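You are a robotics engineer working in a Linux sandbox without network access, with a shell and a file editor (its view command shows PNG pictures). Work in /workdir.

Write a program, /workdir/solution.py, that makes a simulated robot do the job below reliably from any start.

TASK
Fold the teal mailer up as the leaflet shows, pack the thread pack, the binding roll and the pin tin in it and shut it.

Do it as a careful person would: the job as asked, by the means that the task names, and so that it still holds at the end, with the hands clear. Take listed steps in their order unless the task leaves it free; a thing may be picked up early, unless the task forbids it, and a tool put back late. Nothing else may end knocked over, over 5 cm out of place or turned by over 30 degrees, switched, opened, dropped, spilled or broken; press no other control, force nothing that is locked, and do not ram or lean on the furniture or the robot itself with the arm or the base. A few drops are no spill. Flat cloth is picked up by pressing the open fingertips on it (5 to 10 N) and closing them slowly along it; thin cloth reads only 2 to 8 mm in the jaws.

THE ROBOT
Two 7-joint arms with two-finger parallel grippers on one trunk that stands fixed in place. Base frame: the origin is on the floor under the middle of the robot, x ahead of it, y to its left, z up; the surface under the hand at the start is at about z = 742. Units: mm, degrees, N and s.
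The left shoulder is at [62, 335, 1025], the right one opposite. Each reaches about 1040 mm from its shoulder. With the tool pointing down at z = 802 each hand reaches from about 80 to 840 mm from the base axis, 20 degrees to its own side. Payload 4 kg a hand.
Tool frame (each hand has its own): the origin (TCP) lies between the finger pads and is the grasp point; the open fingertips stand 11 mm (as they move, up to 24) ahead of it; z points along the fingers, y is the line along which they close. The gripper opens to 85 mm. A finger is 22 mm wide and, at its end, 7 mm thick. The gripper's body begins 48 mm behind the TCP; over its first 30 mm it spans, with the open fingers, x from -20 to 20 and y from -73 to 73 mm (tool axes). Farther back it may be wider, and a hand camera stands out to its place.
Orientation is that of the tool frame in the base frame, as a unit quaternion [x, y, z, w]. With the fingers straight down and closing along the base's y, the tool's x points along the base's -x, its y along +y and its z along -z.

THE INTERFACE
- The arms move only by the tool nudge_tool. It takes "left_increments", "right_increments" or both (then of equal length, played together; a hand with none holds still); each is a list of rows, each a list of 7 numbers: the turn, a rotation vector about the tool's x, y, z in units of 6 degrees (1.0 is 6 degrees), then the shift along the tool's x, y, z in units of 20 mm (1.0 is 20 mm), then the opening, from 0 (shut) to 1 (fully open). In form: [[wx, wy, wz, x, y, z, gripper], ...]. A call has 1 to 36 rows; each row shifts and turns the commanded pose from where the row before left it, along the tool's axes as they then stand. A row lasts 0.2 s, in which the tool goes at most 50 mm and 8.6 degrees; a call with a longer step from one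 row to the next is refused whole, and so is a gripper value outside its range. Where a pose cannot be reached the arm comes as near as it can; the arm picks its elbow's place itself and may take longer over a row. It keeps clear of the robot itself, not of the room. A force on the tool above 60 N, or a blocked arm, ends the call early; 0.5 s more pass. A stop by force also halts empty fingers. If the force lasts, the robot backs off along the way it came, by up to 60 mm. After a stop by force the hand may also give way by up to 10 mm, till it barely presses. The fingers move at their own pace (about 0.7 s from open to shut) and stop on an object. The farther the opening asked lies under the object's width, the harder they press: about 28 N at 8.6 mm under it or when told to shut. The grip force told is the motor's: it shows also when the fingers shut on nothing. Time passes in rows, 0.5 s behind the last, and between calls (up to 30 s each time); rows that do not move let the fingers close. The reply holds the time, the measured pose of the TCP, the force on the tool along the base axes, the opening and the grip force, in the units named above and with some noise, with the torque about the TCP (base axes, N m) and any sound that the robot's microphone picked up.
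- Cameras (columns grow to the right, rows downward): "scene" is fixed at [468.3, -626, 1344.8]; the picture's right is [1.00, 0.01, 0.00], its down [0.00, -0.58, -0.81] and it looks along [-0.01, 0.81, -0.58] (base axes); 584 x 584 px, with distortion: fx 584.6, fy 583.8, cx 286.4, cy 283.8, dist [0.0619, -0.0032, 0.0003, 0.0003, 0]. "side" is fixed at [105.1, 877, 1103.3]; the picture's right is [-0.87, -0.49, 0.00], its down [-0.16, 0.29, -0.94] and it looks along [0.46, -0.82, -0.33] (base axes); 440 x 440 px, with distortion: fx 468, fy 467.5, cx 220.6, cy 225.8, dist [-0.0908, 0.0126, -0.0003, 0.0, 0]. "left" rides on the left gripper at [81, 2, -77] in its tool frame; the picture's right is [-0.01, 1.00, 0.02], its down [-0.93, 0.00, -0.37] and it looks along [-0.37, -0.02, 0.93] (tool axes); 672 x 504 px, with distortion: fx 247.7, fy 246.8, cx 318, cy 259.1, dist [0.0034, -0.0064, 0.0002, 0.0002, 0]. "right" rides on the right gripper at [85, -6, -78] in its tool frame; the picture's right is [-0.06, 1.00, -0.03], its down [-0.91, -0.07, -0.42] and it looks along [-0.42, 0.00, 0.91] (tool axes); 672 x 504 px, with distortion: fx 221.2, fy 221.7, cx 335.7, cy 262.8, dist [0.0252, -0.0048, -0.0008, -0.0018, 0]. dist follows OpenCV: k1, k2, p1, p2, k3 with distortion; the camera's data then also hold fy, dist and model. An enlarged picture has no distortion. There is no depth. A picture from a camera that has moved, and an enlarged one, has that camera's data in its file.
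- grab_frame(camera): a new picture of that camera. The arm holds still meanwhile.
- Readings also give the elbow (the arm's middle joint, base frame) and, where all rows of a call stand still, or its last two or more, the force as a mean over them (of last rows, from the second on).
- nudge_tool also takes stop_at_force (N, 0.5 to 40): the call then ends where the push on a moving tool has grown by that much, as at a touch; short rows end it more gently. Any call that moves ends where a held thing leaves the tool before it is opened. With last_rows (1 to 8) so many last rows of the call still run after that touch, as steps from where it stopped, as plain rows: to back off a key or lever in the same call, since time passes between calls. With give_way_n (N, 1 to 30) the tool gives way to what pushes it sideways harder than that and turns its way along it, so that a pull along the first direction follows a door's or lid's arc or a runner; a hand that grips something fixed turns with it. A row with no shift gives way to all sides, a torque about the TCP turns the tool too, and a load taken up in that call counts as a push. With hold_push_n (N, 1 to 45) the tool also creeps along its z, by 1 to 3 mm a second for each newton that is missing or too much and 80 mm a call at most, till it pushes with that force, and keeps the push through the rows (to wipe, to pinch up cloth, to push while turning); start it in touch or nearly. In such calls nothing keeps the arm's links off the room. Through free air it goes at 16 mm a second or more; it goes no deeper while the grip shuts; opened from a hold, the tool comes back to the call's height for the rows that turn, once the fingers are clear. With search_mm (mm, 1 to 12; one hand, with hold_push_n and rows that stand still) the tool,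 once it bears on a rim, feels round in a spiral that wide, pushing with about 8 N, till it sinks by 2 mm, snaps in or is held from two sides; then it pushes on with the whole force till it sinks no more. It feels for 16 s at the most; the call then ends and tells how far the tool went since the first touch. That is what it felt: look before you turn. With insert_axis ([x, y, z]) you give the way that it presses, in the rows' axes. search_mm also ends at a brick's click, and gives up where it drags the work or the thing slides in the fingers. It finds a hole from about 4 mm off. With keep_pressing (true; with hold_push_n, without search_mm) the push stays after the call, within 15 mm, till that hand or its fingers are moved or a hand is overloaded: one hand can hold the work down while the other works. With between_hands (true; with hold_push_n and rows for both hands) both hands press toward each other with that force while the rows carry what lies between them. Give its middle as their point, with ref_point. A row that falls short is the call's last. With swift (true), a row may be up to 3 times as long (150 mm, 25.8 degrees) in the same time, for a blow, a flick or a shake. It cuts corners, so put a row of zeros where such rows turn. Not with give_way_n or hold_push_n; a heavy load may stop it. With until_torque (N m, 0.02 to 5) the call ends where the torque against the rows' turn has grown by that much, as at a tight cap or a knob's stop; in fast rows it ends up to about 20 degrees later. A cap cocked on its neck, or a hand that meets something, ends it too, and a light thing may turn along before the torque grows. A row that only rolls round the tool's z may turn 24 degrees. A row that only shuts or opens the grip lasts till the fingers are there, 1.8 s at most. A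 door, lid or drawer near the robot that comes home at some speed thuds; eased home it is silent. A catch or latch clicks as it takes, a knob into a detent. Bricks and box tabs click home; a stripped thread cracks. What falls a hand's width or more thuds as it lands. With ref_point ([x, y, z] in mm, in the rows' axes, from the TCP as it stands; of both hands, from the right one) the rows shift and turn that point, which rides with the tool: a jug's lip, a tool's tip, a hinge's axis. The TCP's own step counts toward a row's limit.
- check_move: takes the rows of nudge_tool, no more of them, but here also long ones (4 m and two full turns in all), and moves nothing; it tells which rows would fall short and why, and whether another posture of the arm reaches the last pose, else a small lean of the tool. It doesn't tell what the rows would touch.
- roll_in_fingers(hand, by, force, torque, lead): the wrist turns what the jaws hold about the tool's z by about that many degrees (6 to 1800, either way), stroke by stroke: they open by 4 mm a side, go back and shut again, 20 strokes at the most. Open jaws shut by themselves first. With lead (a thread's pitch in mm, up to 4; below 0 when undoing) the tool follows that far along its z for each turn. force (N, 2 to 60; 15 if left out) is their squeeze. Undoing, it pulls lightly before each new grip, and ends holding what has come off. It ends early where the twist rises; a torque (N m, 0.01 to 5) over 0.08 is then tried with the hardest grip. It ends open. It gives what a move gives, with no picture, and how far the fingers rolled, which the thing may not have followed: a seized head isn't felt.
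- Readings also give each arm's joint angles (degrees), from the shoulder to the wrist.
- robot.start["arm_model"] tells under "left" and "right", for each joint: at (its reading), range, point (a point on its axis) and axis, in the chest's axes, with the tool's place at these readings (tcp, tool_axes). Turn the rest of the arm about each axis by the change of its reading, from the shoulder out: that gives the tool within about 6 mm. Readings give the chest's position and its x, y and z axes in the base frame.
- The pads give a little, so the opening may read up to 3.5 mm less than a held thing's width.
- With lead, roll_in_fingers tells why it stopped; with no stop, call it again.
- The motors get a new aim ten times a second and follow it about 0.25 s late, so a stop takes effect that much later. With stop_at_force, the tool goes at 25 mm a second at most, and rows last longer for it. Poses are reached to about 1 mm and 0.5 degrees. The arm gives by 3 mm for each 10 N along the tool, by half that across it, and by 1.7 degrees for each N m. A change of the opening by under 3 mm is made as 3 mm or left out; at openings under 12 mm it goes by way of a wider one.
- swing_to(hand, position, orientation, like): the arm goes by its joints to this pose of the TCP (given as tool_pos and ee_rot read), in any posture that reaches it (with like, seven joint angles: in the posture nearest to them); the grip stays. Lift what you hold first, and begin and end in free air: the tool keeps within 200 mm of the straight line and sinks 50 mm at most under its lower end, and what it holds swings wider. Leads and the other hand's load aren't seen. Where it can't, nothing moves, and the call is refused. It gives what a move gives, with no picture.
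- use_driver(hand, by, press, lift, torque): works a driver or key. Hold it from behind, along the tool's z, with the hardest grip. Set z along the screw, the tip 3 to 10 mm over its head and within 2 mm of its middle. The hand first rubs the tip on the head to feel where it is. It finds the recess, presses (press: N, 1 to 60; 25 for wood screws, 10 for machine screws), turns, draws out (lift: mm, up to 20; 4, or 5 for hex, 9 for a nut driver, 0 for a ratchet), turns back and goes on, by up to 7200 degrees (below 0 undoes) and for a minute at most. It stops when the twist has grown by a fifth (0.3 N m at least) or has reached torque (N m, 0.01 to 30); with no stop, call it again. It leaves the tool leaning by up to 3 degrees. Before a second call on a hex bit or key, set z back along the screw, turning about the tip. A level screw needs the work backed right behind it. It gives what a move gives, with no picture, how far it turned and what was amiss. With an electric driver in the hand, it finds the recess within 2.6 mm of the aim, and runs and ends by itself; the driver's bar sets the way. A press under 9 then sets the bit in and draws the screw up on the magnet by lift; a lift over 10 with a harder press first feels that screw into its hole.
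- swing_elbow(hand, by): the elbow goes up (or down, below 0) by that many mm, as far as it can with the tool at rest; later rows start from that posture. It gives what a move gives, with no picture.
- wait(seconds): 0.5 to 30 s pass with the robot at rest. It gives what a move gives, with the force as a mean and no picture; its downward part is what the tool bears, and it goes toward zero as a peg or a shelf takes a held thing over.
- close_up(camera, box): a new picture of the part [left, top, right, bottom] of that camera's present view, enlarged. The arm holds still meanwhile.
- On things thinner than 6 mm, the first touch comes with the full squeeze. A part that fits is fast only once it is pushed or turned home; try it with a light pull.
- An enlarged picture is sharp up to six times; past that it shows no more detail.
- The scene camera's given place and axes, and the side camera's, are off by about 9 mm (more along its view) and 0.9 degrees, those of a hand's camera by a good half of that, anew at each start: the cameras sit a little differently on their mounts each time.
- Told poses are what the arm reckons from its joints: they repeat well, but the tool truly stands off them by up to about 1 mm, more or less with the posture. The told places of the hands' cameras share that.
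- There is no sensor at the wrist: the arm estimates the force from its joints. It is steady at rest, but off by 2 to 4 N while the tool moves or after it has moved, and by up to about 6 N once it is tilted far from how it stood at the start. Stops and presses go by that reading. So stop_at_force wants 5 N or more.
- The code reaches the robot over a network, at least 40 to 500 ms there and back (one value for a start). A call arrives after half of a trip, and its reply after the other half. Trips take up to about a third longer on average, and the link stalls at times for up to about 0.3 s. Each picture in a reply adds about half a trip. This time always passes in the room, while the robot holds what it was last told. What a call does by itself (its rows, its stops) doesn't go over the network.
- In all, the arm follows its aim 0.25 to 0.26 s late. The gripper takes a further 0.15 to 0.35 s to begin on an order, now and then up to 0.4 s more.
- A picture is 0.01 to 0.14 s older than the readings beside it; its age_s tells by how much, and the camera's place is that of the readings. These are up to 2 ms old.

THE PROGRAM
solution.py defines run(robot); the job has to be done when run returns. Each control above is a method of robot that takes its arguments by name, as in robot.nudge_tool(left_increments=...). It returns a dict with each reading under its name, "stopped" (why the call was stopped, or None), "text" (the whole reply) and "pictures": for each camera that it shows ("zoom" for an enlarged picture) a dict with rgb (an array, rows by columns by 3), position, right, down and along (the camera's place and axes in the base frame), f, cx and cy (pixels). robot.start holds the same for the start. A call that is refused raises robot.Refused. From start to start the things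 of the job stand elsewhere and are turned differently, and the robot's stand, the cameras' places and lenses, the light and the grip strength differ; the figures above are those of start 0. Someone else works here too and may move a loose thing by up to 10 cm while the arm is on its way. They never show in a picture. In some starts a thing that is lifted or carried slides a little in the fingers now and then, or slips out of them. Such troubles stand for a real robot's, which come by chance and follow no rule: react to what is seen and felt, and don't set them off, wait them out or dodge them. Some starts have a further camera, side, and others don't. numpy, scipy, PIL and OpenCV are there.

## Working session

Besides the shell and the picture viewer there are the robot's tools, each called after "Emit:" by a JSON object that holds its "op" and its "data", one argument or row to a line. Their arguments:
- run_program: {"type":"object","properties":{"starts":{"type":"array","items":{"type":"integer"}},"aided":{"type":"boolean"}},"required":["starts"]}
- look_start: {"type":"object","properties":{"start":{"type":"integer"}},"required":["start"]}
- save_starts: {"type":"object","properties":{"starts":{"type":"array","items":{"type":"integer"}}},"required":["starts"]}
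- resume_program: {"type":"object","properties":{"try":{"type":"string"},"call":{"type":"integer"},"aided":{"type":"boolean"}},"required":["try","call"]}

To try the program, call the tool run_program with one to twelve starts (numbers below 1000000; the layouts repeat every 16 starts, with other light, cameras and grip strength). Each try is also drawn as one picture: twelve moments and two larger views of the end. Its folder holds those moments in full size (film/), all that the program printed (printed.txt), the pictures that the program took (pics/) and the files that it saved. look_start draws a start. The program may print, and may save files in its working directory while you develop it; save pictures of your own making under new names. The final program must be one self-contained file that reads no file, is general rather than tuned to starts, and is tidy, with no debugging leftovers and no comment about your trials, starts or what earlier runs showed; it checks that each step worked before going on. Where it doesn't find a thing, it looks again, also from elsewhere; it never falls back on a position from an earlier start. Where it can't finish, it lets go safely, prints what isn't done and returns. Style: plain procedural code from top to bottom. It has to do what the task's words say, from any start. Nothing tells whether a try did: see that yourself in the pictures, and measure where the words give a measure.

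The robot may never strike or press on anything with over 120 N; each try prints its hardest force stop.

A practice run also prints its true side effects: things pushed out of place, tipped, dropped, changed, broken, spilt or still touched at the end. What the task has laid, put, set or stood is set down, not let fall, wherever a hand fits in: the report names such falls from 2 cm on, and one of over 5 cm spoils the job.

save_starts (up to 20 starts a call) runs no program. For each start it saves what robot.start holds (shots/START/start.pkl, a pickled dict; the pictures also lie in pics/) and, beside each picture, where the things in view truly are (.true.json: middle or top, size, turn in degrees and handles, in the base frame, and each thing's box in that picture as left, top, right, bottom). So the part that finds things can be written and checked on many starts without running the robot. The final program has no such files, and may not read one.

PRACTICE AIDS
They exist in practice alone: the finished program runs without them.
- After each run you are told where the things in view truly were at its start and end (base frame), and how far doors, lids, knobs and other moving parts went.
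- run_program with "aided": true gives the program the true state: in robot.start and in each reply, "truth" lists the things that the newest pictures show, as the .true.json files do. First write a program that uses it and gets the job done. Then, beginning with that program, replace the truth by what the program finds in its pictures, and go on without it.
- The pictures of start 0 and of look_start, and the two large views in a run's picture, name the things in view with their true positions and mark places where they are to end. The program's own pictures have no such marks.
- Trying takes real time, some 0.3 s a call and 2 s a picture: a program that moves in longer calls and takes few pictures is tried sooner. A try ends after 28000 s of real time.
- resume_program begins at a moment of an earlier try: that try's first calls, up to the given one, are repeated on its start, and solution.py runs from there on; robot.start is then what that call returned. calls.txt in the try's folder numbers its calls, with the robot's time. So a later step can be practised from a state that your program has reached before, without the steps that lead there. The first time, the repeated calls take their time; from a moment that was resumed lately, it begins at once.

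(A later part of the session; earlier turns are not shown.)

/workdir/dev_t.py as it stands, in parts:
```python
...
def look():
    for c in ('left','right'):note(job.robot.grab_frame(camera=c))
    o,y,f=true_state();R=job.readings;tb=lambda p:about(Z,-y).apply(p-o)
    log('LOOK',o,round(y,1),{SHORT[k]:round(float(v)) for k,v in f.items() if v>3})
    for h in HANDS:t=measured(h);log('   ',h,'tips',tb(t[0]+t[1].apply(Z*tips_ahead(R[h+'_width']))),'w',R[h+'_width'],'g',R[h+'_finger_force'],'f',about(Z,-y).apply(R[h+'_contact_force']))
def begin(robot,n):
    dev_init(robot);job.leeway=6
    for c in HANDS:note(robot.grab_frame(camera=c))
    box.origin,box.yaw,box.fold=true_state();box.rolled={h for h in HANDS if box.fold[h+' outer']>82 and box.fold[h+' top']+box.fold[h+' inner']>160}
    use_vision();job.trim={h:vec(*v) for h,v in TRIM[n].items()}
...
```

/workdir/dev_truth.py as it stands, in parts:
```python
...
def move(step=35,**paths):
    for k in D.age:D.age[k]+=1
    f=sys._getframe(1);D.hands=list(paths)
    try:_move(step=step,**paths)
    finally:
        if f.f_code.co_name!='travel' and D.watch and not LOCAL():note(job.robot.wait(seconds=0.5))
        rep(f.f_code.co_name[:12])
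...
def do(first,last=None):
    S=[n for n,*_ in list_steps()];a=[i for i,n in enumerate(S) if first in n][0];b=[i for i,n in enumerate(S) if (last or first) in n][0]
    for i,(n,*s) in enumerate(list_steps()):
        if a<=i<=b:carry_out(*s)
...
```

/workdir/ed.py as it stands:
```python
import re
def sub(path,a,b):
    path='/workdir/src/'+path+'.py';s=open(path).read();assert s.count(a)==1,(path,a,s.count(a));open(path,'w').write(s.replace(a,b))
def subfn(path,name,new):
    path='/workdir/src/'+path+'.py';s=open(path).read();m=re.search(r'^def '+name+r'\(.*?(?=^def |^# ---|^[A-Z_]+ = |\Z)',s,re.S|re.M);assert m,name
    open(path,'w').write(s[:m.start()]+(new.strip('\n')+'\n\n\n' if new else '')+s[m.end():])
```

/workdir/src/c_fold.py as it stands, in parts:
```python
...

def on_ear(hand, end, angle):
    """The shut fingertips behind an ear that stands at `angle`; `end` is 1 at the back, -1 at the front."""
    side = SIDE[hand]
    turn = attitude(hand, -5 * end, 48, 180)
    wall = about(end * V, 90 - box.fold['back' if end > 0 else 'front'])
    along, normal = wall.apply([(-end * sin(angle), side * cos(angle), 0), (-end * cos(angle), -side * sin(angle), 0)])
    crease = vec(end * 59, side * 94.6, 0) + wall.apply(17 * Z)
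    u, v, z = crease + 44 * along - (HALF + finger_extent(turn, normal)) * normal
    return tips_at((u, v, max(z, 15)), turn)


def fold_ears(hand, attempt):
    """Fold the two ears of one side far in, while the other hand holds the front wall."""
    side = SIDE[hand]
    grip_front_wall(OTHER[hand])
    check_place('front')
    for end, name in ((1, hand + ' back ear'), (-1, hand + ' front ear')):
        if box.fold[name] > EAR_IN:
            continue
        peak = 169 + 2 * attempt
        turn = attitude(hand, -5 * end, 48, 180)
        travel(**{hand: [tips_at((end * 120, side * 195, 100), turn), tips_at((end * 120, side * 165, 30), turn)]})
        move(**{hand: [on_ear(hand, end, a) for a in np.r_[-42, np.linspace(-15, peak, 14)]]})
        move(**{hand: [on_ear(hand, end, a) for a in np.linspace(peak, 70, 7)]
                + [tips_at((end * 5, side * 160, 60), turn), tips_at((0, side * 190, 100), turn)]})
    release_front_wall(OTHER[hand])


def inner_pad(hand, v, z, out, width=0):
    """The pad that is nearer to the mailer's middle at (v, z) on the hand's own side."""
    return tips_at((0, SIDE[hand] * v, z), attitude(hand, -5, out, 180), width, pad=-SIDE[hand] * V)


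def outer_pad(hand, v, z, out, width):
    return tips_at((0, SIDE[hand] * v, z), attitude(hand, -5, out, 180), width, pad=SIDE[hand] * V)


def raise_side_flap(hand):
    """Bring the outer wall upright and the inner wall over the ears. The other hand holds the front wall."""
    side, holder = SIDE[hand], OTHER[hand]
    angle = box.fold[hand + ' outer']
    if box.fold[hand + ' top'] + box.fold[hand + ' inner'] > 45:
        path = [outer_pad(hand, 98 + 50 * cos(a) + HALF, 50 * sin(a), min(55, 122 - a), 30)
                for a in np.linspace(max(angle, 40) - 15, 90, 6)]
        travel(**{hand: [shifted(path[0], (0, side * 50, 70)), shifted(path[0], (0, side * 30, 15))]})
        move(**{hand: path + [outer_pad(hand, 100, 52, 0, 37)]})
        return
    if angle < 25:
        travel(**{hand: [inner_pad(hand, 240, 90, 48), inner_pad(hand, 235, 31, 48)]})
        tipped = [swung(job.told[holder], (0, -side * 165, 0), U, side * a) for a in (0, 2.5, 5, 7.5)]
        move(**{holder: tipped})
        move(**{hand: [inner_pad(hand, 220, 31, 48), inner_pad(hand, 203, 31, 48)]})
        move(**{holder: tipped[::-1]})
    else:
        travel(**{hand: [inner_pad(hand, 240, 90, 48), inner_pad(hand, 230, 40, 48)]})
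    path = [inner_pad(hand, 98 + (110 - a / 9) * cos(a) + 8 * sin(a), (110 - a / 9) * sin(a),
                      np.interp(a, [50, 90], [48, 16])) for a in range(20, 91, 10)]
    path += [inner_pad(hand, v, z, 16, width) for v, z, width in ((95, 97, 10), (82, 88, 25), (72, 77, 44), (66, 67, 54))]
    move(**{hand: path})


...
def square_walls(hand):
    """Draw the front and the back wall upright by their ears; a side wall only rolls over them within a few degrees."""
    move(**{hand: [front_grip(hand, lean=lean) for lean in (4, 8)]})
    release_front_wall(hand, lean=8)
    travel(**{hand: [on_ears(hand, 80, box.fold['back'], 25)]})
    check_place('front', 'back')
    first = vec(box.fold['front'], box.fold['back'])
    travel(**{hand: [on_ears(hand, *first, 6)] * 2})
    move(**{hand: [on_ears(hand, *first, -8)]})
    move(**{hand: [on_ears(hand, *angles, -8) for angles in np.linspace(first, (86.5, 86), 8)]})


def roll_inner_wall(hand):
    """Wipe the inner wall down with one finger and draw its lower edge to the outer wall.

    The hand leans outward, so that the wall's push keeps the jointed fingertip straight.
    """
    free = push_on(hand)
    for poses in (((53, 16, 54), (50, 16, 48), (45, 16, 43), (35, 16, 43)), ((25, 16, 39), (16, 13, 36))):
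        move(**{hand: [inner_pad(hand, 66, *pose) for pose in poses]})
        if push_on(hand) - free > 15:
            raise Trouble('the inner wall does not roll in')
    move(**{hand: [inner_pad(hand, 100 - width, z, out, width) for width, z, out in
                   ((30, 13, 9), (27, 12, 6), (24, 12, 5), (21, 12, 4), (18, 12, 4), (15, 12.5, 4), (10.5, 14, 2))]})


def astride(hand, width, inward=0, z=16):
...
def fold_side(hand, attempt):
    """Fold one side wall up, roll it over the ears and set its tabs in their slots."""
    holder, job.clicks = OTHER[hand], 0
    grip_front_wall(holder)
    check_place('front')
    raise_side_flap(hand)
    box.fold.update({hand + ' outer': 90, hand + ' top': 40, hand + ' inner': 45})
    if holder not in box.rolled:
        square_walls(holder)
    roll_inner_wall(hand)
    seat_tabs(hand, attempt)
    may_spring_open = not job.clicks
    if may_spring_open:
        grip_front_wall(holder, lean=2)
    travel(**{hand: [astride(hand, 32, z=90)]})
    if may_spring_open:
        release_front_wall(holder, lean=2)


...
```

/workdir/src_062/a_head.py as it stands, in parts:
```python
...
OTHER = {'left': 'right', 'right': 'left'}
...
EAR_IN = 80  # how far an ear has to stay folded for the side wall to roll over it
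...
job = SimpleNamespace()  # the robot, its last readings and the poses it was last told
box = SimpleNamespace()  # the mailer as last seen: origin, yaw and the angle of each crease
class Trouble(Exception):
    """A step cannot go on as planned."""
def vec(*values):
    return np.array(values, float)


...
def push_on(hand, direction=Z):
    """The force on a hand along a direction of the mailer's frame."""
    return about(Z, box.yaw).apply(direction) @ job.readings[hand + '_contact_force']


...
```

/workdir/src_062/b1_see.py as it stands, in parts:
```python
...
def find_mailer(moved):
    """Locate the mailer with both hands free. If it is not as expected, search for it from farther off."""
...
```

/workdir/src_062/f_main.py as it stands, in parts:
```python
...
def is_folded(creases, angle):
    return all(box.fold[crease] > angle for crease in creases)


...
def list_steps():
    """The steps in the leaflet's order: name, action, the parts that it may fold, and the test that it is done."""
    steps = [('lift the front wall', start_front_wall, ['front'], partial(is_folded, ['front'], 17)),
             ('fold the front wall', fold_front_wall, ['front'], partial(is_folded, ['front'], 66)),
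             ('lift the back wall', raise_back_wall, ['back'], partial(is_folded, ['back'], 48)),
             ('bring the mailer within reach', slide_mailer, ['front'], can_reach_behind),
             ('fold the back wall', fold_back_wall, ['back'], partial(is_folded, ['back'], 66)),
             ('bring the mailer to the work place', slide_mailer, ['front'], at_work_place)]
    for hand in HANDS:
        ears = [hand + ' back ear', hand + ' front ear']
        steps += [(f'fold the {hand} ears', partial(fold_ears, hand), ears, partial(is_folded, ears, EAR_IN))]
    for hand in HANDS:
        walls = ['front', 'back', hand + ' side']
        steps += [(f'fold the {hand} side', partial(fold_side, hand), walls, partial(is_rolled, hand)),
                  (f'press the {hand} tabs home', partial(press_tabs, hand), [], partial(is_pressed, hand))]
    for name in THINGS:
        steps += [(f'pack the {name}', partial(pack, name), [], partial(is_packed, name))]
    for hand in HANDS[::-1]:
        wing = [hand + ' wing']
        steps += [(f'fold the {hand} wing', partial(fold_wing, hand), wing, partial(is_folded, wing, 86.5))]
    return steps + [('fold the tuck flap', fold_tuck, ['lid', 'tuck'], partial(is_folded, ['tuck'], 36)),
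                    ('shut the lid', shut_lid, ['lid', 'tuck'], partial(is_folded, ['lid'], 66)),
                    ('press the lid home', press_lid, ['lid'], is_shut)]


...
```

```bash
cd /workdir && python3 - <<'E'
from ed import *
sub('c_fold','''def on_ear(hand, end, angle):''','''def ears_of(hand):
    return [hand + ' back ear', hand + ' front ear']


def on_ear(hand, end, angle):''')
sub('c_fold',"for end, name in ((1, hand + ' back ear'), (-1, hand + ' front ear')):","for end, name in zip((1, -1), ears_of(hand)):")
sub('c_fold','''    holder, job.clicks = OTHER[hand], 0
''','''    if box.fold['right outer'] < 25 and not is_folded(ears_of('right'), EAR_IN):  # squaring the walls can open them
        fold_ears('right', 0)
        find_mailer(ears_of('right'))
    holder, job.clicks = OTHER[hand], 0
''')
sub('c_fold',"hand + ' top': 40, hand + ' inner': 45","hand + ' top': 48, hand + ' inner': 24")
sub('f_main',"ears = [hand + ' back ear', hand + ' front ear']","ears = ears_of(hand)")
sub('f_main',"walls = ['front', 'back', hand + ' side']","walls = ['front', 'back', hand + ' side', *ears_of(OTHER[hand])]")
E
sed -n '176,204p' runs/062_start2012/calls.txt | tr '\n' ';'; cat runs/062_start2012/printed.txt
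```

```text
176 347.4 s nudge_tool;177 349.7 s nudge_tool;178 351.3 s nudge_tool;179 352.5 s nudge_tool;180 354.6 s nudge_tool;181 355.9 s nudge_tool;182 357.6 s nudge_tool;183 359.8 s nudge_tool;184 360.8 s nudge_tool;185 362.6 s nudge_tool;186 363.7 s nudge_tool;187 365.9 s nudge_tool;188 367.0 s nudge_tool;189 368.7 s nudge_tool;190 371.7 s swing_to;191 375.9 s swing_to;192 378.4 s nudge_tool;193 379.7 s swing_elbow;194 382.6 s swing_elbow;195 382.8 s grab_frame;196 383.3 s grab_frame;197 386.2 s nudge_tool;198 388.9 s nudge_tool;199 392.8 s nudge_tool;200 393.0 s grab_frame;201 393.6 s grab_frame;202 397.6 s nudge_tool;203 398.6 s nudge_tool;204 401.7 s nudge_tool;Trying again: the inner wall does not close up
Trying again: the inner wall does not close up
Trying again: the inner wall does not close up
Trying again: the inner wall does not close up
Trying again: the inner wall does not close up
Stopped: it did not hold after 5 tries. Not done: fold the left side, press the left tabs home, fold the right side, press the right tabs home, pack the pin tin, pack the thread pack, pack the binding roll, fold the right wing, fold the left wing, fold the tuck flap, shut the lid, press the lid home.
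```

```bash
cd /workdir && cat > dev_u.py <<'E'
def t(robot):
    begin(robot,2012);look();box.rolled=set()
    box.fold.update({'left outer':90,'left top':48,'left inner':24,'front':87,'back':70,**dict.fromkeys(ears_of('left')+ears_of('right'),87)})
    find_mailer(['front','back','left side',*ears_of('right')])
    do('fold the left side','press the right tabs')
E
./mk 't(robot)' dev_t.py dev_u.py
```

```text
(no output)
```

Emit:
{"op": "resume_program", "data": {
  "try": "062_start2012",
  "call": 194,
  "aided": true
}}

```text
start 2012: the program ran to its end; ended at 765 s after 194 calls; force stops 0; side effects: none; picture: runs/073_start2012/film.png
truly, at the start (base frame, mm): teal mailer middle [370.0, 194.0, 748.0], turned -83.0 degrees; thread pack middle [542.0, -142.0, 764.0], turned 8.0 degrees; teal mailer inside top [374.0, 194.0, 749.0], turned -83.0 degrees; binding roll middle [564.0, -206.0, 764.0], turned 162.0 degrees; pin tin middle [548.0, -74.0, 759.0], turned 48.0 degrees; teal mailer lid middle [544.0, 214.0, 748.0], turned to -0.0 degrees (shut 90.0, open 0.0); teal mailer back wall middle [458.0, 204.0, 748.0], turned to -0.0 degrees (shut 90.0, open 0.0); teal mailer right lid wing middle [558.0, 106.0, 748.0], turned to 0.0 degrees (shut 90.0, open 0.0); teal mailer right back ear middle [471.0, 84.0, 748.0], turned to 0.0 degrees (shut 90.0, open 0.0); teal mailer tuck flap middle [627.0, 224.0, 748.0], turned to -0.0 degrees (shut 90.0, open 0.0); teal mailer left lid wing middle [533.0, 322.0, 748.0], turned to 0.0 degrees (shut 90.0, open 0.0); teal mailer left back ear middle [443.0, 324.0, 748.0], turned to 0.0 degrees (shut 90.0, open 0.0); teal mailer right outer wall middle [385.0, 67.0, 748.0], turned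 to -0.0 degrees (shut 90.0, open 0.0); teal mailer left outer wall middle [355.0, 321.0, 748.0], turned to -0.0 degrees (shut 90.0, open 0.0); teal mailer right wall top middle [388.0, 34.0, 748.0], turned to 0.0 degrees (shut 90.0, open 0.0); mailer leaflet middle [771.0, 315.0, 879.0], turned -69.0 degrees
truly, at the end (base frame, mm): teal mailer middle [366.0, 424.0, 801.0], turned -46.0 degrees; thread pack middle [542.0, -142.0, 764.0], turned 8.0 degrees; teal mailer inside top [369.0, 427.0, 798.0], turned -46.0 degrees; binding roll middle [564.0, -206.0, 764.0], turned 162.0 degrees; pin tin middle [548.0, -74.0, 759.0], turned 48.0 degrees; teal mailer left inner wall middle [326.0, 556.0, 832.0], turned to 38.8 degrees (shut 90.0, open 0.0); teal mailer left front ear middle [308.0, 502.0, 853.0], turned to 85.6 degrees (shut 90.0, open 0.0); teal mailer left wall top middle [297.0, 553.0, 820.0], turned to 47.2 degrees (shut 90.0, open 0.0); teal mailer left outer wall middle [296.0, 523.0, 810.0], turned to 43.3 degrees (shut 90.0, open 0.0); teal mailer front wall middle [363.0, 421.0, 873.0], turned to 74.1 degrees (shut 90.0, open 0.0); teal mailer left lid wing middle [395.0, 603.0, 751.0], turned to 8.3 degrees (shut 90.0, open 0.0); teal mailer left back ear middle [339.0, 532.0, 774.0], turned to 87.2 degrees (shut 90.0, open 0.0); teal mailer right inner wall middle [506.0, 292.0, 805.0], turned to 1.1 degrees (shut 90.0, open 0.0); teal mailer right front ear middle [445.0, 360.0, 854.0], turned to 76.1 degrees (shut 90.0, open 0.0); teal mailer right wall top middle [482.0, 313.0, 803.0], turned to 1.1 degrees (shut 90.0, open 0.0); teal mailer lid middle [469.0, 524.0, 748.0], turned to -0.8 degrees (shut 90.0, open 0.0)
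truly, parts that move: teal mailer lid turns from 90 (shut) to 0 (open) degrees: -0 at the start, -1 to -0 on the way, -0.8 at the end; teal mailer back wall turns from 90 (shut) to 0 (open) degrees: -0 at the start, -0 to 87.9 on the way, 63.7 at the end; teal mailer right lid wing turns from 90 (shut) to 0 (open) degrees: 0 at the start, -0.7 to 0 on the way, -0.6 at the end; teal mailer right back ear turns from 90 (shut) to 0 (open) degrees: 0 at the start, 0 to 166.5 on the way, 63.3 at the end; teal mailer tuck flap turns from 90 (shut) to 0 (open) degrees: -0 at the start, -0 to 0.6 on the way, 0.6 at the end; teal mailer left lid wing turns from 90 (shut) to 0 (open) degrees: 0 at the start, 0 to 9.1 on the way, 8.3 at the end; teal mailer left back ear turns from 90 (shut) to 0 (open) degrees: 0 at the start, 0 to 133.3 on the way, 87.2 at the end; teal mailer right outer wall turns from 90 (shut) to 0 (open) degrees: -0 at the start, -0 to 13.4 on the way, 5.6 at the end
Trying again: the inner wall does not roll in
Trying again: the front wall is not in the jaws
Trying again: the inner wall does not roll in
Trying again: the inner wall does not roll in
```

```bash
cd /workdir; ./pk 2 560
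```

```text
LOOK [409. 278. 746.] 11.0 {'F': 74, 'B': 72, 'lfe': 86, 'lbe': 88, 'lo': 51, 'lt': 56, 'li': 35, 'lw': 9, 'rfe': 68, 'ro': 5}
    left tips [ 27.8 194.1 162. ] w 85.1 g 0.0 f [-1.3 -0.7 -1.6]
    right tips [ -54.9 -240.4  163.3] w 84.7 g 0.0 f [-1.9 -1.2 -3.2]
travel t387 | F=74 B=72 lfe=86 lbe=88 lo=51 lt=56 li=35 lw=9 rfe=68 ro=5 x=409 y=278 yaw=11
  see1 q0.87 F=74 lfe=90 lbe=90 lo=51 lt=8(-48) li=104(+70) rfe=69 rbe=68
== fold_side left 0 call 11
pinch_board t398 l[-59,62,30] f[-3,-1,1] w3 | F=90 B=70 y=280
  see2 q0.84 y=281 F=90 B=69 lt=8(-48) li=104(+69) lw=7
travel t406 r[119,-165,29] f[-2,-1,-2] w0 | rbe=68
fold_ears t410 r[45,-54,23] f[-2,-3,-2] w0 | B=66 rbe=165
fold_ears t413 r[-0,-190,99] f[-2,-1,-3] w0 | rbe=90
fold_ears t419 r[-40,-53,16] f[-1,-1,-3] w0 | rfe=171
fold_ears t422 r[-1,-190,99] f[-1,-2,-3] w0 | rfe=92
set_jaws t424 l[-59,60,33] f[-3,0,-0] w50 | F=74
  see3 q0.87 F=74 B=65 lt=8(-49) li=105(+70) lw=10 rfe=94 rbe=92
pinch_board t440 r[-61,-62,29] f[-2,-2,-1] w3 | F=90 y=278
  see4 q0.87 y=278 F=90 lt=7(-49) li=104(+69)
raise_side_f t450 l[-0,80,57] f[-2,0,11] w42 | lfe=109 lbe=113 lo=91 lt=34 li=66
square_walls t451 r[-64,-59,29] f[1,5,-2] w3 | F=82 lfe=96 li=68
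  see5 q0.85 F=82 lid=2 lbe=84(-29) lt=49(+17) li=25(-43) rfe=93
travel t462 r[12,-97,65] f[-2,-0,-1] w58 | lt=32
square_walls t466 r[10,-95,58] f[2,-1,13] w34 | B=70 lfe=126 lbe=123 lo=94 lt=41 li=56
roll_inner_w t468 l[2,75,48] f[-5,-16,41] w54 | F=74 B=74 lfe=129 lbe=133 lo=98 lt=36 li=62 x=407 y=281 yaw=9
>> Trying again: the inner wall does not roll in
let_go t471 l[0,78,56] f[-3,1,-0] w64 | F=78 B=83 lfe=87 lbe=88 lo=82 lt=57 li=41 rbe=87
let_go t472 l[-6,107,99] f[-1,0,-2] w63 | lo=55 li=39 rfe=85 rbe=80 x=403 y=287
let_go t477 r[6,-96,59] f[-2,-2,4] w54 | F=66 B=68 x=405
let_go t478 r[-1,-99,118] f[-3,-1,-1] w53 | rfe=82 rbe=78
  see6 q0.80 x=404 y=287 F=65 lo=55 li=70(+31) rfe=82 rbe=79
== fold_side left 1 call 64
   ! ['stopped in row 6 (left hand): the held thing left the tool; the commanded pose is now the measured one']
   ! ['stopped in row 2 (left hand): the held thing left the tool; the commanded pose is now the measured one']
pinch_board t509 l[-53,61,37] f[6,-2,26] w32 | F=92 B=70 lbe=117 lo=48 lt=67 li=51 x=398 y=301
>> Trying again: the front wall is not in the jaws
let_go t512 r[-51,-271,205] f[-2,-2,-2] w85 | lbe=121 yaw=11
let_go t515 l[-54,61,38] f[0,-2,6] w22 | F=90 lbe=119 y=299
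   ! ['stopped in row 2 (left hand): the held thing left the tool; the commanded pose is now the measured one']
let_go t518 l[-55,95,98] f[-2,0,-1] w20 | F=74 lbe=88 lt=57 li=39 x=400 y=306 yaw=6
travel t529 | ro=2
  see7 q0.90 x=401 y=306 yaw=7 F=74 B=70 lbe=89 lo=46 lt=22(-35) li=76(+37) rfe=84
== fold_side left 2 call 84
pinch_board t544 l[-59,61,32] f[-2,0,2] w3 | F=90 B=68 y=309
  see8 q0.87 y=309 F=90 lt=22(-35) li=76(+37) lw=7
fold_ears t556 r[47,-54,23] f[-2,-3,0] w0 | B=66 rbe=166
set_jaws t561 l[-58,59,34] f[-1,-0,2] w50 | F=74 rbe=93
  see9 q0.90 F=74 B=64 lt=20(-36) li=77(+38) rbe=93
pinch_board t578 r[-58,-62,31] f[-2,-2,-1] w3 | F=90 B=64 x=402 y=307
  see10 q0.90 x=404 F=89 lt=20(-36) li=76(+38)
raise_side_f t588 l[1,80,57] f[-3,-1,10] w42 | lfe=96 lbe=110 lo=91 lt=33 li=66
square_walls t589 r[-64,-60,30] f[-2,3,-1] w3 | F=82
  see11 q0.86 F=82 lbe=84(-26) lt=49(+16) li=25(-42) rfe=83
square_walls t603 r[12,-96,59] f[4,-1,16] w35 | B=67 lfe=113 lbe=115 lo=93 lt=35 li=63
roll_inner_w t606 l[2,72,49] f[-4,-20,40] w52 | F=74 B=72 lfe=134 lbe=130 lo=99 lt=30 li=68
>> Trying again: the inner wall does not roll in
let_go t608 l[1,79,57] f[-1,3,-0] w65 | F=77 B=83 lfe=88 lbe=88 lo=83 lt=55 li=40 rbe=87 y=312
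   ! ['stopped in row 3 (left hand): the held thing left the tool; the commanded pose is now the measured one']
let_go t611 l[-4,95,117] f[-2,-1,-2] w64 | F=79 lo=56 rfe=77 rbe=83 ro=5 x=399 y=316
let_go t613 l[-4,95,233] f[-2,1,-1] w63 | B=85
let_go t620 r[5,-96,56] f[-1,-0,6] w54 | F=70 B=72
  see12 q0.81 x=399 y=316 F=69 B=71 lo=56 lt=7(-50) li=93(+54) rfe=76 rbe=81
== fold_side left 3 call 135
pinch_board t648 l[-59,61,31] f[-2,1,4] w3 | F=90 B=69 y=319
  see13 q0.84 y=319 F=91 B=68 lbe=88 lt=6(-51) li=92(+53) lw=7
fold_ears t658 r[-39,-53,18] f[-1,-1,-2] w0 | rfe=171
set_jaws t664 l[-59,58,34] f[-2,-1,0] w50 | F=74
travel t668 | rfe=95
  see14 q0.81 F=74 lt=7(-50) li=93(+54) rfe=97
pinch_board t698 r[-61,-63,31] f[-2,-2,-0] w3 | F=90 x=397
  see15 q0.87 F=89 lt=6(-51) li=92(+54)
   LIMIT left [-91. 103. -99.  92.  48.  90. 172.]
travel t705 l[1,160,58] f[-3,0,-1] w30 | lo=54
raise_side_f t708 l[1,80,58] f[-2,-0,10] w41 | lfe=103 lbe=109 lo=91 lt=31 li=69 y=317 yaw=4
square_walls t709 r[-65,-61,31] f[-1,2,-2] w3 | F=82 lfe=93
  see16 q0.86 F=82 lbe=84(-24) lt=49(+16) li=25(-44) rfe=96
square_walls t720 r[10,-96,58] f[-2,-2,9] w56 |
square_walls t722 r[8,-96,58] f[2,-1,12] w34 | lfe=113 lbe=114 lo=93 lt=39 li=60
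roll_inner_w t724 l[2,75,49] f[-5,-18,41] w52 | F=77 B=75 lfe=131 lbe=125 lo=97 lt=34 li=66
>> Trying again: the inner wall does not roll in
let_go t727 l[2,79,55] f[-1,-0,-0] w63 | F=82 B=83 lfe=88 lbe=88 lo=83 lt=57 li=42 rfe=93 y=322
let_go t728 l[-6,108,100] f[-1,1,-0] w64 | B=81 lo=54 lt=62 li=48 rfe=83 rbe=72 ro=13 x=391 y=337 tilt=13
let_go t730 l[-5,103,215] f[-2,1,-1] w64 | F=71 B=68 lo=44 lt=54 li=44 rfe=75 rbe=37 rt=5 ri=4 x=388 y=359 tilt=35
let_go t732 r[2,-97,49] f[-2,-2,-1] w52 | F=68 B=65 ro=11 x=391 yaw=6
let_go t733 r[-3,-100,119] f[-2,-2,-2] w53 | rbe=63 ro=9 y=357 tilt=33
let_go t734 r[-3,-100,230] f[-1,-1,-1] w53 | F=74
   ! ['heard: thud']
travel t744 | lfe=86 lt=47 li=39 ro=6 x=366 y=424 yaw=44 tilt=63
  see17 q0.17 x=398(+32) y=317(-107) yaw=4(-40) F=82(+8) lo=90(+47) li=25(-14) rfe=96(+20)
  see18 q0.12 x=350(-16) y=491(+67) yaw=19(-25) F=82(+8) lo=90(+47) li=25(-14) rfe=96(+20)
   LIMIT left [-75.  63. -56.  46.   3. 118. 118.]
   ! ['left OOR: row 2 (row 2: joint 6 at its end (1 is at the shoulder); short by 4.0 mm and 0.0 degrees)']
travel t764 | ri=1
   LIMIT left [-75.  63. -58.  45.   4. 118. 117.]
   ! ['left OOR: row 1 (row 1: joint 6 at its end (1 is at the shoulder); short by 31.0 mm and 1.0 degrees)']
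travel t765 | rt=1
Traceback (most recent call last):
  File "solution.py", line 1649, in run
    t(robot)
    ~^^^^^^^
  File "solution.py", line 1645, in t
    do('fold the left side','press the right tabs')
    ~~^^^^^^^^^^^^^^^^^^^^^^^^^^^^^^^^^^^^^^^^^^^^^
  File "solution.py", line 1615, in do
    if a<=i<=b:carry_out(*s)
               ~~~~~~~~~^^^^
  File "solution.py", line 1553, in carry_out
    _carry_out(act,moved,is_done)
    ~~~~~~~~~~^^^^^^^^^^^^^^^^^^^
  File "solution.py", line 1473, in carry_out
    find_mailer(moved)
    ~~~~~~~~~~~^^^^^^^
  File "solution.py", line 657, in find_mailer
    travel(**{hand: [lookout(hand, away, height)] for hand in HANDS})
    ~~~~~~^^^^^^^^^^^^^^^^^^^^^^^^^^^^^^^^^^^^^^^^^^^^^^^^^^^^^^^^^^^
  File "solution.py", line 203, in travel
    move(**paths)
    ~~~~^^^^^^^^^
  File "solution.py", line 1542, in move
    try:_move(step=step,**paths)
        ~~~~~^^^^^^^^^^^^^^^^^^^
  File "solution.py", line 195, in move
    raise Trouble(reply['stopped'] or 'a hand could not reach')
<run_path>.Trouble: a hand could not reach
```

```bash
cd /workdir
cat x1.py | head -20; ls states; python3 - <<'E'
from ed import *
sub('c_fold',"path + [outer_pad(hand, 100, 52, 0, 37)]","path + [outer_pad(hand, 100, 52, 24, 37)]")
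sub('c_fold',"""    first = vec(box.fold['front'], box.fold['back'])
""","""    first, job.holder = vec(box.fold['front'], box.fold['back']), OTHER[hand]
""")
E
time ./loc2 nH "
D.watch=1
_r=roll_inner_wall
def roll_inner_wall(h):
    move(**{h:[inner_pad(h,66,*p) for p in ((53, 16, 54), (50, 16, 48), (45, 16, 43), (35, 16, 43),(25,16,39))]});raise Trouble('test')
TRIES=1
try:do('fold the left side')
except Trouble:save('nR')
roll_inner_wall=_r
do('fold the left side')
" 2>&1 | cut -c1-170 | tail -40
```

```text
def P(tag,h='right'):
    for k in D.age:D.age[k]+=1
    note(job.robot.wait(seconds=0.5));R=job.readings;o,y,f=true_state();t,i=f[h+' top'],f[h+' inner']
    log(f"{tag}: o{f[h+' outer']:.1f} t{t:.1f} sum{t+i:.1f} F{f["front"]:.1f} B{f["back"]:.1f} w{R[h+'_width']:.1f} f{about(Z,-box.yaw).apply(R[h+'_contact_force']).round().astype(int)} hold{push_on(OTHER[h]):.0f} dv{to_box(o)[1]:.1f} tilt{D.T['teal mailer'].get('tilt',0):.0f}")
def pre(robot,h='right'):
    global rep
    use_truth();dev_init(robot);rep=lambda *a:None
    grip_front_wall(OTHER[h]);locate();raise_side_flap(h);square_walls(OTHER[h]);P('sq')
    move(**{h:[inner_pad(h,66,z,0,44) for z in (52,45,35)]+[inner_pad(h,66,25,0,38),inner_pad(h,67,16,0,34)]});P('in')
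    move(**{h:[inner_pad(h,100-w,z,o,w) for w,z,o in((30,13,0),(27,12,0),(24,12,1),(21,12,2),(18,12,4))]});P(18)
def X(robot):
    h='right';pre(robot)
    move(right=[inner_pad(h,85,12.5,4,15)]*2);P(15)
    move(right=[inner_pad(h,89.5,14,0,10.5)]*2);P(10.5)
    G=lambda z,o,w:tips_at((-3,-94.6-18*sin(-o),z),attitude(h,0,o,180),w)
    move(right=[G(16,0,0)]*3);P('shut')
    for o in(-5,-10,-15,-20):move(right=[G(16,o,0)]);P(o)
    move(right=[G(16,-20,30)]*3);P('open')
    move(right=[G(16,0,34)]*2);P('open')
def zoom(cam,p,r):
B
C
D
E
F
H
H2
J
O
n5
nE
nH
nJ
nK
nO
== fold_side left 0 call 2
travel t163 r[-59,-62,106] f[0,0,0] w60 | F=88 B=74 lfe=96 lbe=98 lw=8 rfe=96 rbe=98 x=430 y=220 yaw=11
raise_side_f t169 r[-59,-67,43] f[-0,0,-0] w2 | F=86 ro=5 tilt=8
   ! ['left inner wall/left_fol-1 11']
raise_side_f t170 l[1,205,32] f[1,5,1] w-0 | F=85 lo=-2 lt=15 li=15 ro=2 y=212
   ! ['left inner wall/left_fol-1 4']
raise_side_f t171 r[-59,-63,31] f[-0,-3,0] w1 | F=90 lo=7 ro=0 y=216 tilt=0
   ! ['left inner wall/left_fol-1 2']
raise_side_f t174 l[0,92,61] f[0,1,4] w54 | lbe=101 lo=91 lt=62 li=18
square_walls t175 r[-63,-62,30] f[0,-0,-1] w2 | F=82
square_walls t180 r[7,-97,57] f[1,1,16] w48 | li=16
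square_walls t182 r[4,-97,53] f[1,1,15] w33 | F=88 B=87 lt=67 li=14
roll_inner_w t183 l[0,84,21] f[0,-1,2] w39 | lfe=91 lbe=90 lt=103 li=41
>> Trying again: test
let_go t184 r[5,-97,57] f[5,1,18] w53 | F=83 B=82 lo=88 lt=81 li=65 rfe=99 rbe=103
let_go t185 r[-2,-100,118] f[0,0,0] w53 | rbe=98
let_go t187 r[-2,-99,222] f[0,0,0] w53 | li=63 y=218
let_go t188 l[-0,86,23] f[0,-0,1] w59 | li=52
let_go t189 l[-6,105,90] f[0,0,0] w59 | lfe=87 lbe=87 lo=44 lt=54 li=31 y=208
== fold_side left 0 call 37
pinch_board t202 r[-59,-62,30] f[-0,0,0] w2 | F=90 B=79
raise_side_f t207 l[-0,84,59] f[0,1,-0] w37 | lbe=97 lo=88 lt=59
square_walls t208 r[-63,-63,30] f[-0,-1,0] w2 | F=82
set_jaws t209 r[-63,-62,33] f[0,0,0] w50 | lo=68 lt=66 li=37 x=434 y=189
square_walls t213 r[5,-97,57] f[1,1,15] w45 |
square_walls t215 r[4,-97,53] f[1,1,15] w33 | F=88 B=87 rbe=100
roll_inner_w t216 l[0,86,30] f[0,-0,2] w43 | B=90 lid=-2 lbe=89 lo=86 lt=82 li=56
roll_inner_w t217 l[0,83,13] f[0,-1,1] w36 | lo=88 lt=94
   ! ['heard: click', 'base/left inner wall 4']
roll_inner_w t219 l[0,94,13] f[0,-2,-2] w11 | lt=89 li=89 rbe=102
seat_tabs t220 l[-0,94,15] f[-0,-2,-2] w8 | F=90 rfe=103 rbe=106
set_jaws t221 r[4,-96,52] f[0,1,14] w33 |
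lift_off t223 r[4,-97,123] f[0,0,0] w33 | B=87 rfe=97 rbe=98
travel t225 r[-66,-212,163] f[0,0,0] w85 | B=85 lid=-0
   ! ['left outer wall/left_link1 33']
seat_tabs t226 l[-1,100,16] f[-2,1,8] w17 | lfe=90 lo=91
   ! ['left outer wall/left_link1 32']
real	0m9.095s
user	0m9.156s
sys	0m0.070s
```

```bash
cd /workdir && python3 - <<'E'
from ed import *
sub('c_fold',"path + [outer_pad(hand, 100, 52, 24, 37)]","path + [outer_pad(hand, 100, 52, 24, 37), inner_pad(hand, 66, 67, 16, 54)]")
E
./loc2 nR "
D.watch=1
do('fold the left side')
" 2>&1 | cut -c1-170 | head -12
```

```text
== fold_side left 0 call 2
travel t201 r[-59,-62,106] f[0,0,0] w60 | F=83 B=82 lfe=87 lbe=87 lo=44 lt=54 li=31 lw=7 rfe=97 rbe=98 x=429 y=208 yaw=12
pinch_board t202 r[-59,-62,30] f[-0,-0,0] w2 | F=90 B=79
raise_side_f t208 l[0,92,60] f[-0,0,1] w54 | lbe=97 lo=71 lt=67 li=38
square_walls t209 r[-63,-62,30] f[0,-0,-0] w2 | F=82
square_walls t214 r[6,-97,57] f[1,1,15] w45 |
square_walls t216 r[4,-96,53] f[1,1,15] w33 | F=88 B=87 rbe=100
roll_inner_w t217 l[0,86,30] f[0,-2,1] w43 | B=89 lid=-2 lbe=89 lo=84 li=72 rfe=99
roll_inner_w t218 l[0,83,12] f[0,-1,1] w36 | lo=88 lt=87 li=65
   ! ['heard: click']
roll_inner_w t220 l[0,94,13] f[0,-2,-2] w11 | lt=89 li=89 rbe=103
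seat_tabs t221 l[-0,94,15] f[-0,-2,-2] w8 | F=90 rfe=104 rbe=106
```

```bash
cd /workdir && ./mk 't(robot)' dev_t.py dev_u.py
```

```text
(no output)
```

Emit:
{"op": "resume_program", "data": {
  "try": "062_start2012",
  "call": 194,
  "aided": true
}}

```text
start 2012: the program ran to its end; ended at 748 s after 196 calls; force stops 0; side effects: none; picture: runs/074_start2012/film.png
truly, at the start (base frame, mm): teal mailer middle [370.0, 194.0, 748.0], turned -83.0 degrees; thread pack middle [542.0, -142.0, 764.0], turned 8.0 degrees; teal mailer inside top [374.0, 194.0, 749.0], turned -83.0 degrees; binding roll middle [564.0, -206.0, 764.0], turned 162.0 degrees; pin tin middle [548.0, -74.0, 759.0], turned 48.0 degrees; teal mailer lid middle [544.0, 214.0, 748.0], turned to -0.0 degrees (shut 90.0, open 0.0); teal mailer back wall middle [458.0, 204.0, 748.0], turned to -0.0 degrees (shut 90.0, open 0.0); teal mailer right lid wing middle [558.0, 106.0, 748.0], turned to 0.0 degrees (shut 90.0, open 0.0); teal mailer right back ear middle [471.0, 84.0, 748.0], turned to 0.0 degrees (shut 90.0, open 0.0); teal mailer tuck flap middle [627.0, 224.0, 748.0], turned to -0.0 degrees (shut 90.0, open 0.0); teal mailer left lid wing middle [533.0, 322.0, 748.0], turned to 0.0 degrees (shut 90.0, open 0.0); teal mailer left back ear middle [443.0, 324.0, 748.0], turned to 0.0 degrees (shut 90.0, open 0.0); teal mailer right outer wall middle [385.0, 67.0, 748.0], turned to -0.0 degrees (shut 90.0, open 0.0); teal mailer left outer wall middle [355.0, 321.0, 748.0], turned to -0.0 degrees (shut 90.0, open 0.0); teal mailer right wall top middle [388.0, 34.0, 748.0], turned to 0.0 degrees (shut 90.0, open 0.0); mailer leaflet middle [771.0,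 315.0, 879.0], turned -69.0 degrees
truly, at the end (base frame, mm): teal mailer middle [411.0, 259.0, 748.0], turned -81.0 degrees; thread pack middle [542.0, -142.0, 764.0], turned 8.0 degrees; teal mailer inside top [415.0, 259.0, 749.0], turned -81.0 degrees; binding roll middle [564.0, -206.0, 764.0], turned 162.0 degrees; pin tin middle [548.0, -74.0, 759.0], turned 48.0 degrees; teal mailer left lid wing middle [486.0, 380.0, 861.0], turned to 8.9 degrees (shut 90.0, open 0.0); teal mailer left wall top middle [391.0, 392.0, 798.0], turned to 41.9 degrees (shut 90.0, open 0.0); teal mailer left inner wall middle [395.0, 365.0, 813.0], turned to 62.0 degrees (shut 90.0, open 0.0); teal mailer right inner wall middle [440.0, 68.0, 754.0], turned to 0.4 degrees (shut 90.0, open 0.0); teal mailer right wall top middle [435.0, 100.0, 752.0], turned to 0.5 degrees (shut 90.0, open 0.0); teal mailer left outer wall middle [393.0, 374.0, 771.0], turned to 52.0 degrees (shut 90.0, open 0.0); teal mailer right front ear middle [384.0, 156.0, 782.0], turned to 84.8 degrees (shut 90.0, open 0.0); teal mailer left back ear middle [438.0, 361.0, 783.0], turned to 85.2 degrees (shut 90.0, open 0.0); teal mailer right lid wing middle [522.0, 166.0, 859.0], turned to -1.4 degrees (shut 90.0, open 0.0); teal mailer left front ear middle [355.0, 349.0, 782.0], turned to 85.1 degrees (shut 90.0, open 0.0); teal mailer right outer wall middle [430.0, 132.0, 750.0], turned to 3.6 degrees (shut 90.0, open 0.0)
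truly, parts that move: teal mailer lid turns from 90 (shut) to 0 (open) degrees: -0 at the start, -1.4 to -0 on the way, -0.9 at the end; teal mailer back wall turns from 90 (shut) to 0 (open) degrees: -0 at the start, -0 to 92.1 on the way, 72.3 at the end; teal mailer right lid wing turns from 90 (shut) to 0 (open) degrees: 0 at the start, -1.5 to 0 on the way, -1.4 at the end; teal mailer right back ear turns from 90 (shut) to 0 (open) degrees: 0 at the start, 0 to 164 on the way, 89.7 at the end; teal mailer tuck flap turns from 90 (shut) to 0 (open) degrees: -0 at the start, -0 to -0 on the way, -0 at the end; teal mailer left lid wing turns from 90 (shut) to 0 (open) degrees: 0 at the start, 0 to 9.1 on the way, 8.9 at the end; teal mailer left back ear turns from 90 (shut) to 0 (open) degrees: 0 at the start, 0 to 111.3 on the way, 85.2 at the end; teal mailer right outer wall turns from 90 (shut) to 0 (open) degrees: -0 at the start, -0 to 4.6 on the way, 3.6 at the end
Trying again: the inner wall does not roll in
Trying again: the inner wall does not roll in
Trying again: the inner wall does not roll in
Trying again: the inner wall does not roll in
Trying again: the inner wall does not roll in
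```

```bash
cd /workdir; ./pk 2 560 | tail -n +14 | head -60
```

```text
set_jaws t424 l[-59,61,33] f[-1,0,-1] w50 | F=74
  see3 q0.87 F=74 B=64 lt=6(-50) li=106(+72) rfe=94 rbe=91
pinch_board t441 r[-60,-62,31] f[-0,-2,1] w3 | F=90 y=278
  see4 q0.87 F=90 lt=6(-51) li=106(+71)
travel t447 l[-2,161,56] f[-2,-1,-0] w30 | x=407
raise_side_f t451 l[-1,93,60] f[-1,1,1] w54 | lfe=89 lbe=106 lo=86 lt=54 li=38
square_walls t452 r[-65,-60,31] f[-3,1,2] w3 | F=82
set_jaws t454 r[-66,-62,34] f[-2,-0,-1] w50 | F=74 lbe=104
  see5 q0.86 F=75 lbe=91(-13) lo=85 li=26(-13) rfe=93
square_walls t463 r[10,-96,60] f[-1,-1,8] w68 | F=76
square_walls t465 r[3,-95,50] f[-2,-2,7] w33 | F=88 B=90 lbe=88 lo=75 lt=64
roll_inner_w t467 l[1,83,40] f[-1,-5,23] w46 | lo=82 lt=17 li=110
>> Trying again: the inner wall does not roll in
   ! ['stopped in row 1 (left hand): the held thing left the tool; the commanded pose is now the measured one']
let_go t471 r[3,-95,55] f[-2,-2,5] w53 | F=85 lo=85 lt=54 li=82 rfe=89 x=405 y=280 yaw=9
let_go t472 r[-4,-99,121] f[-3,-1,-3] w53 | B=85 rbe=87
let_go t476 l[-0,87,33] f[-4,-1,-1] w63 | lo=82 li=69
let_go t477 l[-7,107,99] f[-2,1,-2] w63 | F=74 B=72 lfe=85 lbe=86 lo=52 lt=48 li=57
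  see6 q0.93 x=405 B=72 lfe=86 lbe=87 lo=52 lt=54 li=52 rfe=90 rbe=87
== fold_side left 1 call 64
pinch_board t504 r[-59,-61,31] f[-2,-2,0] w3 | F=90 B=70 y=277
  see7 q0.88 F=90 B=69
raise_side_f t514 l[0,92,60] f[-3,0,1] w54 | lfe=89 lo=76 lt=45
square_walls t515 r[-63,-62,31] f[-2,1,-1] w3 | F=82 lfe=86 lbe=83 li=60 x=407 y=274
set_jaws t517 r[-64,-62,33] f[-2,-0,-2] w50 | F=74
travel t520 r[8,-97,84] f[-3,-2,-2] w57 | lt=42
  see8 q0.68 y=274 F=75 lo=92(+17) li=25(-36) rfe=89
square_walls t526 r[8,-96,56] f[-3,-2,7] w55 | F=82 B=79 lo=68 lt=48 rbe=90
square_walls t529 r[5,-95,51] f[-2,-2,6] w34 | F=87 B=89 lbe=88
roll_inner_w t530 l[0,80,40] f[-5,-8,25] w48 | F=92 lfe=117 lo=84 lt=22 li=98
>> Trying again: the inner wall does not roll in
let_go t533 r[4,-96,57] f[-1,-1,2] w54 | B=78 lfe=112 li=101
let_go t534 r[-3,-100,118] f[-3,-2,-1] w54 | lt=20 rfe=87
let_go t536 r[-1,-100,225] f[-2,-1,-1] w54 | lfe=108 li=105
let_go t538 l[0,83,41] f[-2,0,0] w63 | F=83 lfe=95 lo=81 lt=44 li=73
let_go t539 l[-6,107,100] f[-1,-1,-1] w63 | F=74 B=72 lfe=86 lbe=85 lo=52 li=59 x=405 y=276
  see9 q0.92 B=71 lbe=85 lo=52 li=56
== fold_side left 2 call 97
pinch_board t567 r[-59,-62,31] f[-2,-2,0] w3 | F=90 B=69 y=274
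  see10 q0.87 F=90
raise_side_f t576 l[1,92,61] f[-4,-0,3] w54 | lfe=88 lo=74 lt=42 li=62
square_walls t577 r[-63,-61,31] f[-2,1,0] w3 | F=82 lfe=86 lbe=83 x=407
set_jaws t579 r[-64,-63,34] f[-2,-1,-2] w50 | F=74
release_fron t581 r[-72,-62,90] f[-2,0,-1] w50 | li=64
  see11 q0.67 F=74 lo=91(+19) li=23(-41) rfe=88
square_walls t588 r[9,-95,60] f[-0,-3,9] w64 | F=77
square_walls t590 r[4,-96,51] f[-3,-3,7] w34 | F=89 B=90 lbe=88 lo=69 lt=44
roll_inner_w t592 l[1,85,44] f[-4,-1,25] w47 | lfe=108 lbe=111 lo=78 lt=15 li=105
>> Trying again: the inner wall does not roll in
let_go t599 r[3,-95,54] f[-2,-1,1] w54 | F=92 B=92 lbe=106 lt=17
let_go t600 r[-2,-99,119] f[-3,-1,-2] w53 | lfe=105
let_go t601 r[-2,-99,226] f[-2,0,-2] w53 | lbe=104
let_go t604 l[1,84,43] f[-2,1,-1] w63 | F=74 B=72 lfe=86 lbe=88 lo=61 lt=42 li=61 y=264
let_go t605 l[-5,107,100] f[-3,-0,0] w63 | lo=52
  see12 q0.92 y=264 B=71 lo=52 lt=42 li=60
== fold_side left 3 call 130
pinch_board t631 r[-59,-62,30] f[-3,-1,-0] w3 | F=90 B=69 y=262
  see13 q0.88 F=90
raise_side_f t641 l[0,92,59] f[-1,-1,1] w54 | lfe=89 lbe=85 lo=76 lt=39 li=64
square_walls t642 r[-63,-62,30] f[-2,1,-2] w3 | F=82 lfe=86 lbe=83 x=410 y=260
```

```bash
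cd /workdir && python3 - <<'E'
from ed import *
subfn('c_fold','roll_inner_wall','''def roll_inner_wall(hand):
    """Wipe the inner wall down with one finger and draw its lower edge to the outer wall, which the other finger backs.

    The hand leans outward, so that the wall's push keeps the jointed fingertip straight.
    """
    move(**{hand: [inner_pad(hand, 66, 63, 16, 38)] * 3})
    free = push_on(hand)
    for poses in (((53, 16, 38), (49, 16, 38), (44, 16, 38), (35, 16, 38)), ((25, 16, 38), (16, 13, 35))):
        move(**{hand: [inner_pad(hand, 66, *pose) for pose in poses]})
        if push_on(hand) - free > 15:
            raise Trouble('the inner wall does not roll in')
    move(**{hand: [inner_pad(hand, 100 - width, z, out, width) for width, z, out in
                   ((30, 13, 9), (27, 12, 6), (24, 12, 5), (21, 12, 4), (18, 12, 4), (15, 12.5, 4), (10.5, 14, 2))]})
''')
E
sed -i 's/^    do(.fold the left side/    globals().update(TRIES=2)\n&/' dev_u.py; cat dev_u.py; ./mk 't(robot)' dev_t.py dev_u.py
```

```text
def t(robot):
    begin(robot,2012);look();box.rolled=set()
    box.fold.update({'left outer':90,'left top':48,'left inner':24,'front':87,'back':70,**dict.fromkeys(ears_of('left')+ears_of('right'),87)})
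    find_mailer(['front','back','left side',*ears_of('right')])
    globals().update(TRIES=2)
    do('fold the left side','press the right tabs')
```

Emit:
{"op": "resume_program", "data": {
  "try": "062_start2012",
  "call": 194,
  "aided": true
}}

```text
start 2012: the program ran to its end; ended at 586 s after 122 calls; force stops 0; side effects: none; picture: runs/075_start2012/film.png
truly, at the start (base frame, mm): teal mailer middle [370.0, 194.0, 748.0], turned -83.0 degrees; thread pack middle [542.0, -142.0, 764.0], turned 8.0 degrees; teal mailer inside top [374.0, 194.0, 749.0], turned -83.0 degrees; binding roll middle [564.0, -206.0, 764.0], turned 162.0 degrees; pin tin middle [548.0, -74.0, 759.0], turned 48.0 degrees; teal mailer lid middle [544.0, 214.0, 748.0], turned to -0.0 degrees (shut 90.0, open 0.0); teal mailer back wall middle [458.0, 204.0, 748.0], turned to -0.0 degrees (shut 90.0, open 0.0); teal mailer right lid wing middle [558.0, 106.0, 748.0], turned to 0.0 degrees (shut 90.0, open 0.0); teal mailer right back ear middle [471.0, 84.0, 748.0], turned to 0.0 degrees (shut 90.0, open 0.0); teal mailer tuck flap middle [627.0, 224.0, 748.0], turned to -0.0 degrees (shut 90.0, open 0.0); teal mailer left lid wing middle [533.0, 322.0, 748.0], turned to 0.0 degrees (shut 90.0, open 0.0); teal mailer left back ear middle [443.0, 324.0, 748.0], turned to 0.0 degrees (shut 90.0, open 0.0); teal mailer right outer wall middle [385.0, 67.0, 748.0], turned to -0.0 degrees (shut 90.0, open 0.0); teal mailer left outer wall middle [355.0, 321.0, 748.0], turned to -0.0 degrees (shut 90.0, open 0.0); teal mailer right wall top middle [388.0, 34.0, 748.0], turned to 0.0 degrees (shut 90.0, open 0.0); mailer leaflet middle [771.0, 315.0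, 879.0], turned -69.0 degrees
truly, at the end (base frame, mm): teal mailer middle [414.0, 280.0, 748.0], turned -79.0 degrees; thread pack middle [542.0, -142.0, 764.0], turned 8.0 degrees; teal mailer inside top [418.0, 280.0, 749.0], turned -79.0 degrees; binding roll middle [564.0, -206.0, 764.0], turned 162.0 degrees; pin tin middle [548.0, -74.0, 759.0], turned 48.0 degrees; teal mailer left lid wing middle [451.0, 397.0, 866.0], turned to 9.0 degrees (shut 90.0, open 0.0); teal mailer right lid wing middle [495.0, 184.0, 865.0], turned to -0.6 degrees (shut 90.0, open 0.0); teal mailer left wall top middle [396.0, 373.0, 807.0], turned to 83.3 degrees (shut 90.0, open 0.0); teal mailer right wall top middle [432.0, 186.0, 807.0], turned to 82.6 degrees (shut 90.0, open 0.0); teal mailer right front ear middle [399.0, 180.0, 776.0], turned to 89.5 degrees (shut 90.0, open 0.0); teal mailer left outer wall middle [396.0, 377.0, 778.0], turned to 89.6 degrees (shut 90.0, open 0.0); teal mailer left back ear middle [429.0, 379.0, 776.0], turned to 89.5 degrees (shut 90.0, open 0.0); teal mailer right outer wall middle [432.0, 183.0, 778.0], turned to 89.6 degrees (shut 90.0, open 0.0); teal mailer left inner wall middle [397.0, 370.0, 779.0], turned to 96.0 degrees (shut 90.0, open 0.0); teal mailer right inner wall middle [431.0, 190.0, 779.0], turned to 96.7 degrees (shut 90.0, open 0.0); teal mailer left front ear middle [364.0, 367.0, 776.0], turned to 89.5 degrees (shut 90.0, open 0.0)
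truly, parts that move: teal mailer lid turns from 90 (shut) to 0 (open) degrees: -0 at the start, -1.3 to -0 on the way, -1 at the end; teal mailer back wall turns from 90 (shut) to 0 (open) degrees: -0 at the start, -0 to 89.3 on the way, 89.3 at the end; teal mailer right lid wing turns from 90 (shut) to 0 (open) degrees: 0 at the start, -0.7 to 0 on the way, -0.6 at the end; teal mailer right back ear turns from 90 (shut) to 0 (open) degrees: 0 at the start, 0 to 164.8 on the way, 89.5 at the end; teal mailer tuck flap turns from 90 (shut) to 0 (open) degrees: -0 at the start, -0 to -0 on the way, -0 at the end; teal mailer left lid wing turns from 90 (shut) to 0 (open) degrees: 0 at the start, 0 to 9.1 on the way, 9 at the end; teal mailer left back ear turns from 90 (shut) to 0 (open) degrees: 0 at the start, 0 to 94.5 on the way, 89.5 at the end; teal mailer right outer wall turns from 90 (shut) to 0 (open) degrees: -0 at the start, -0 to 90.4 on the way, 89.6 at the end
```

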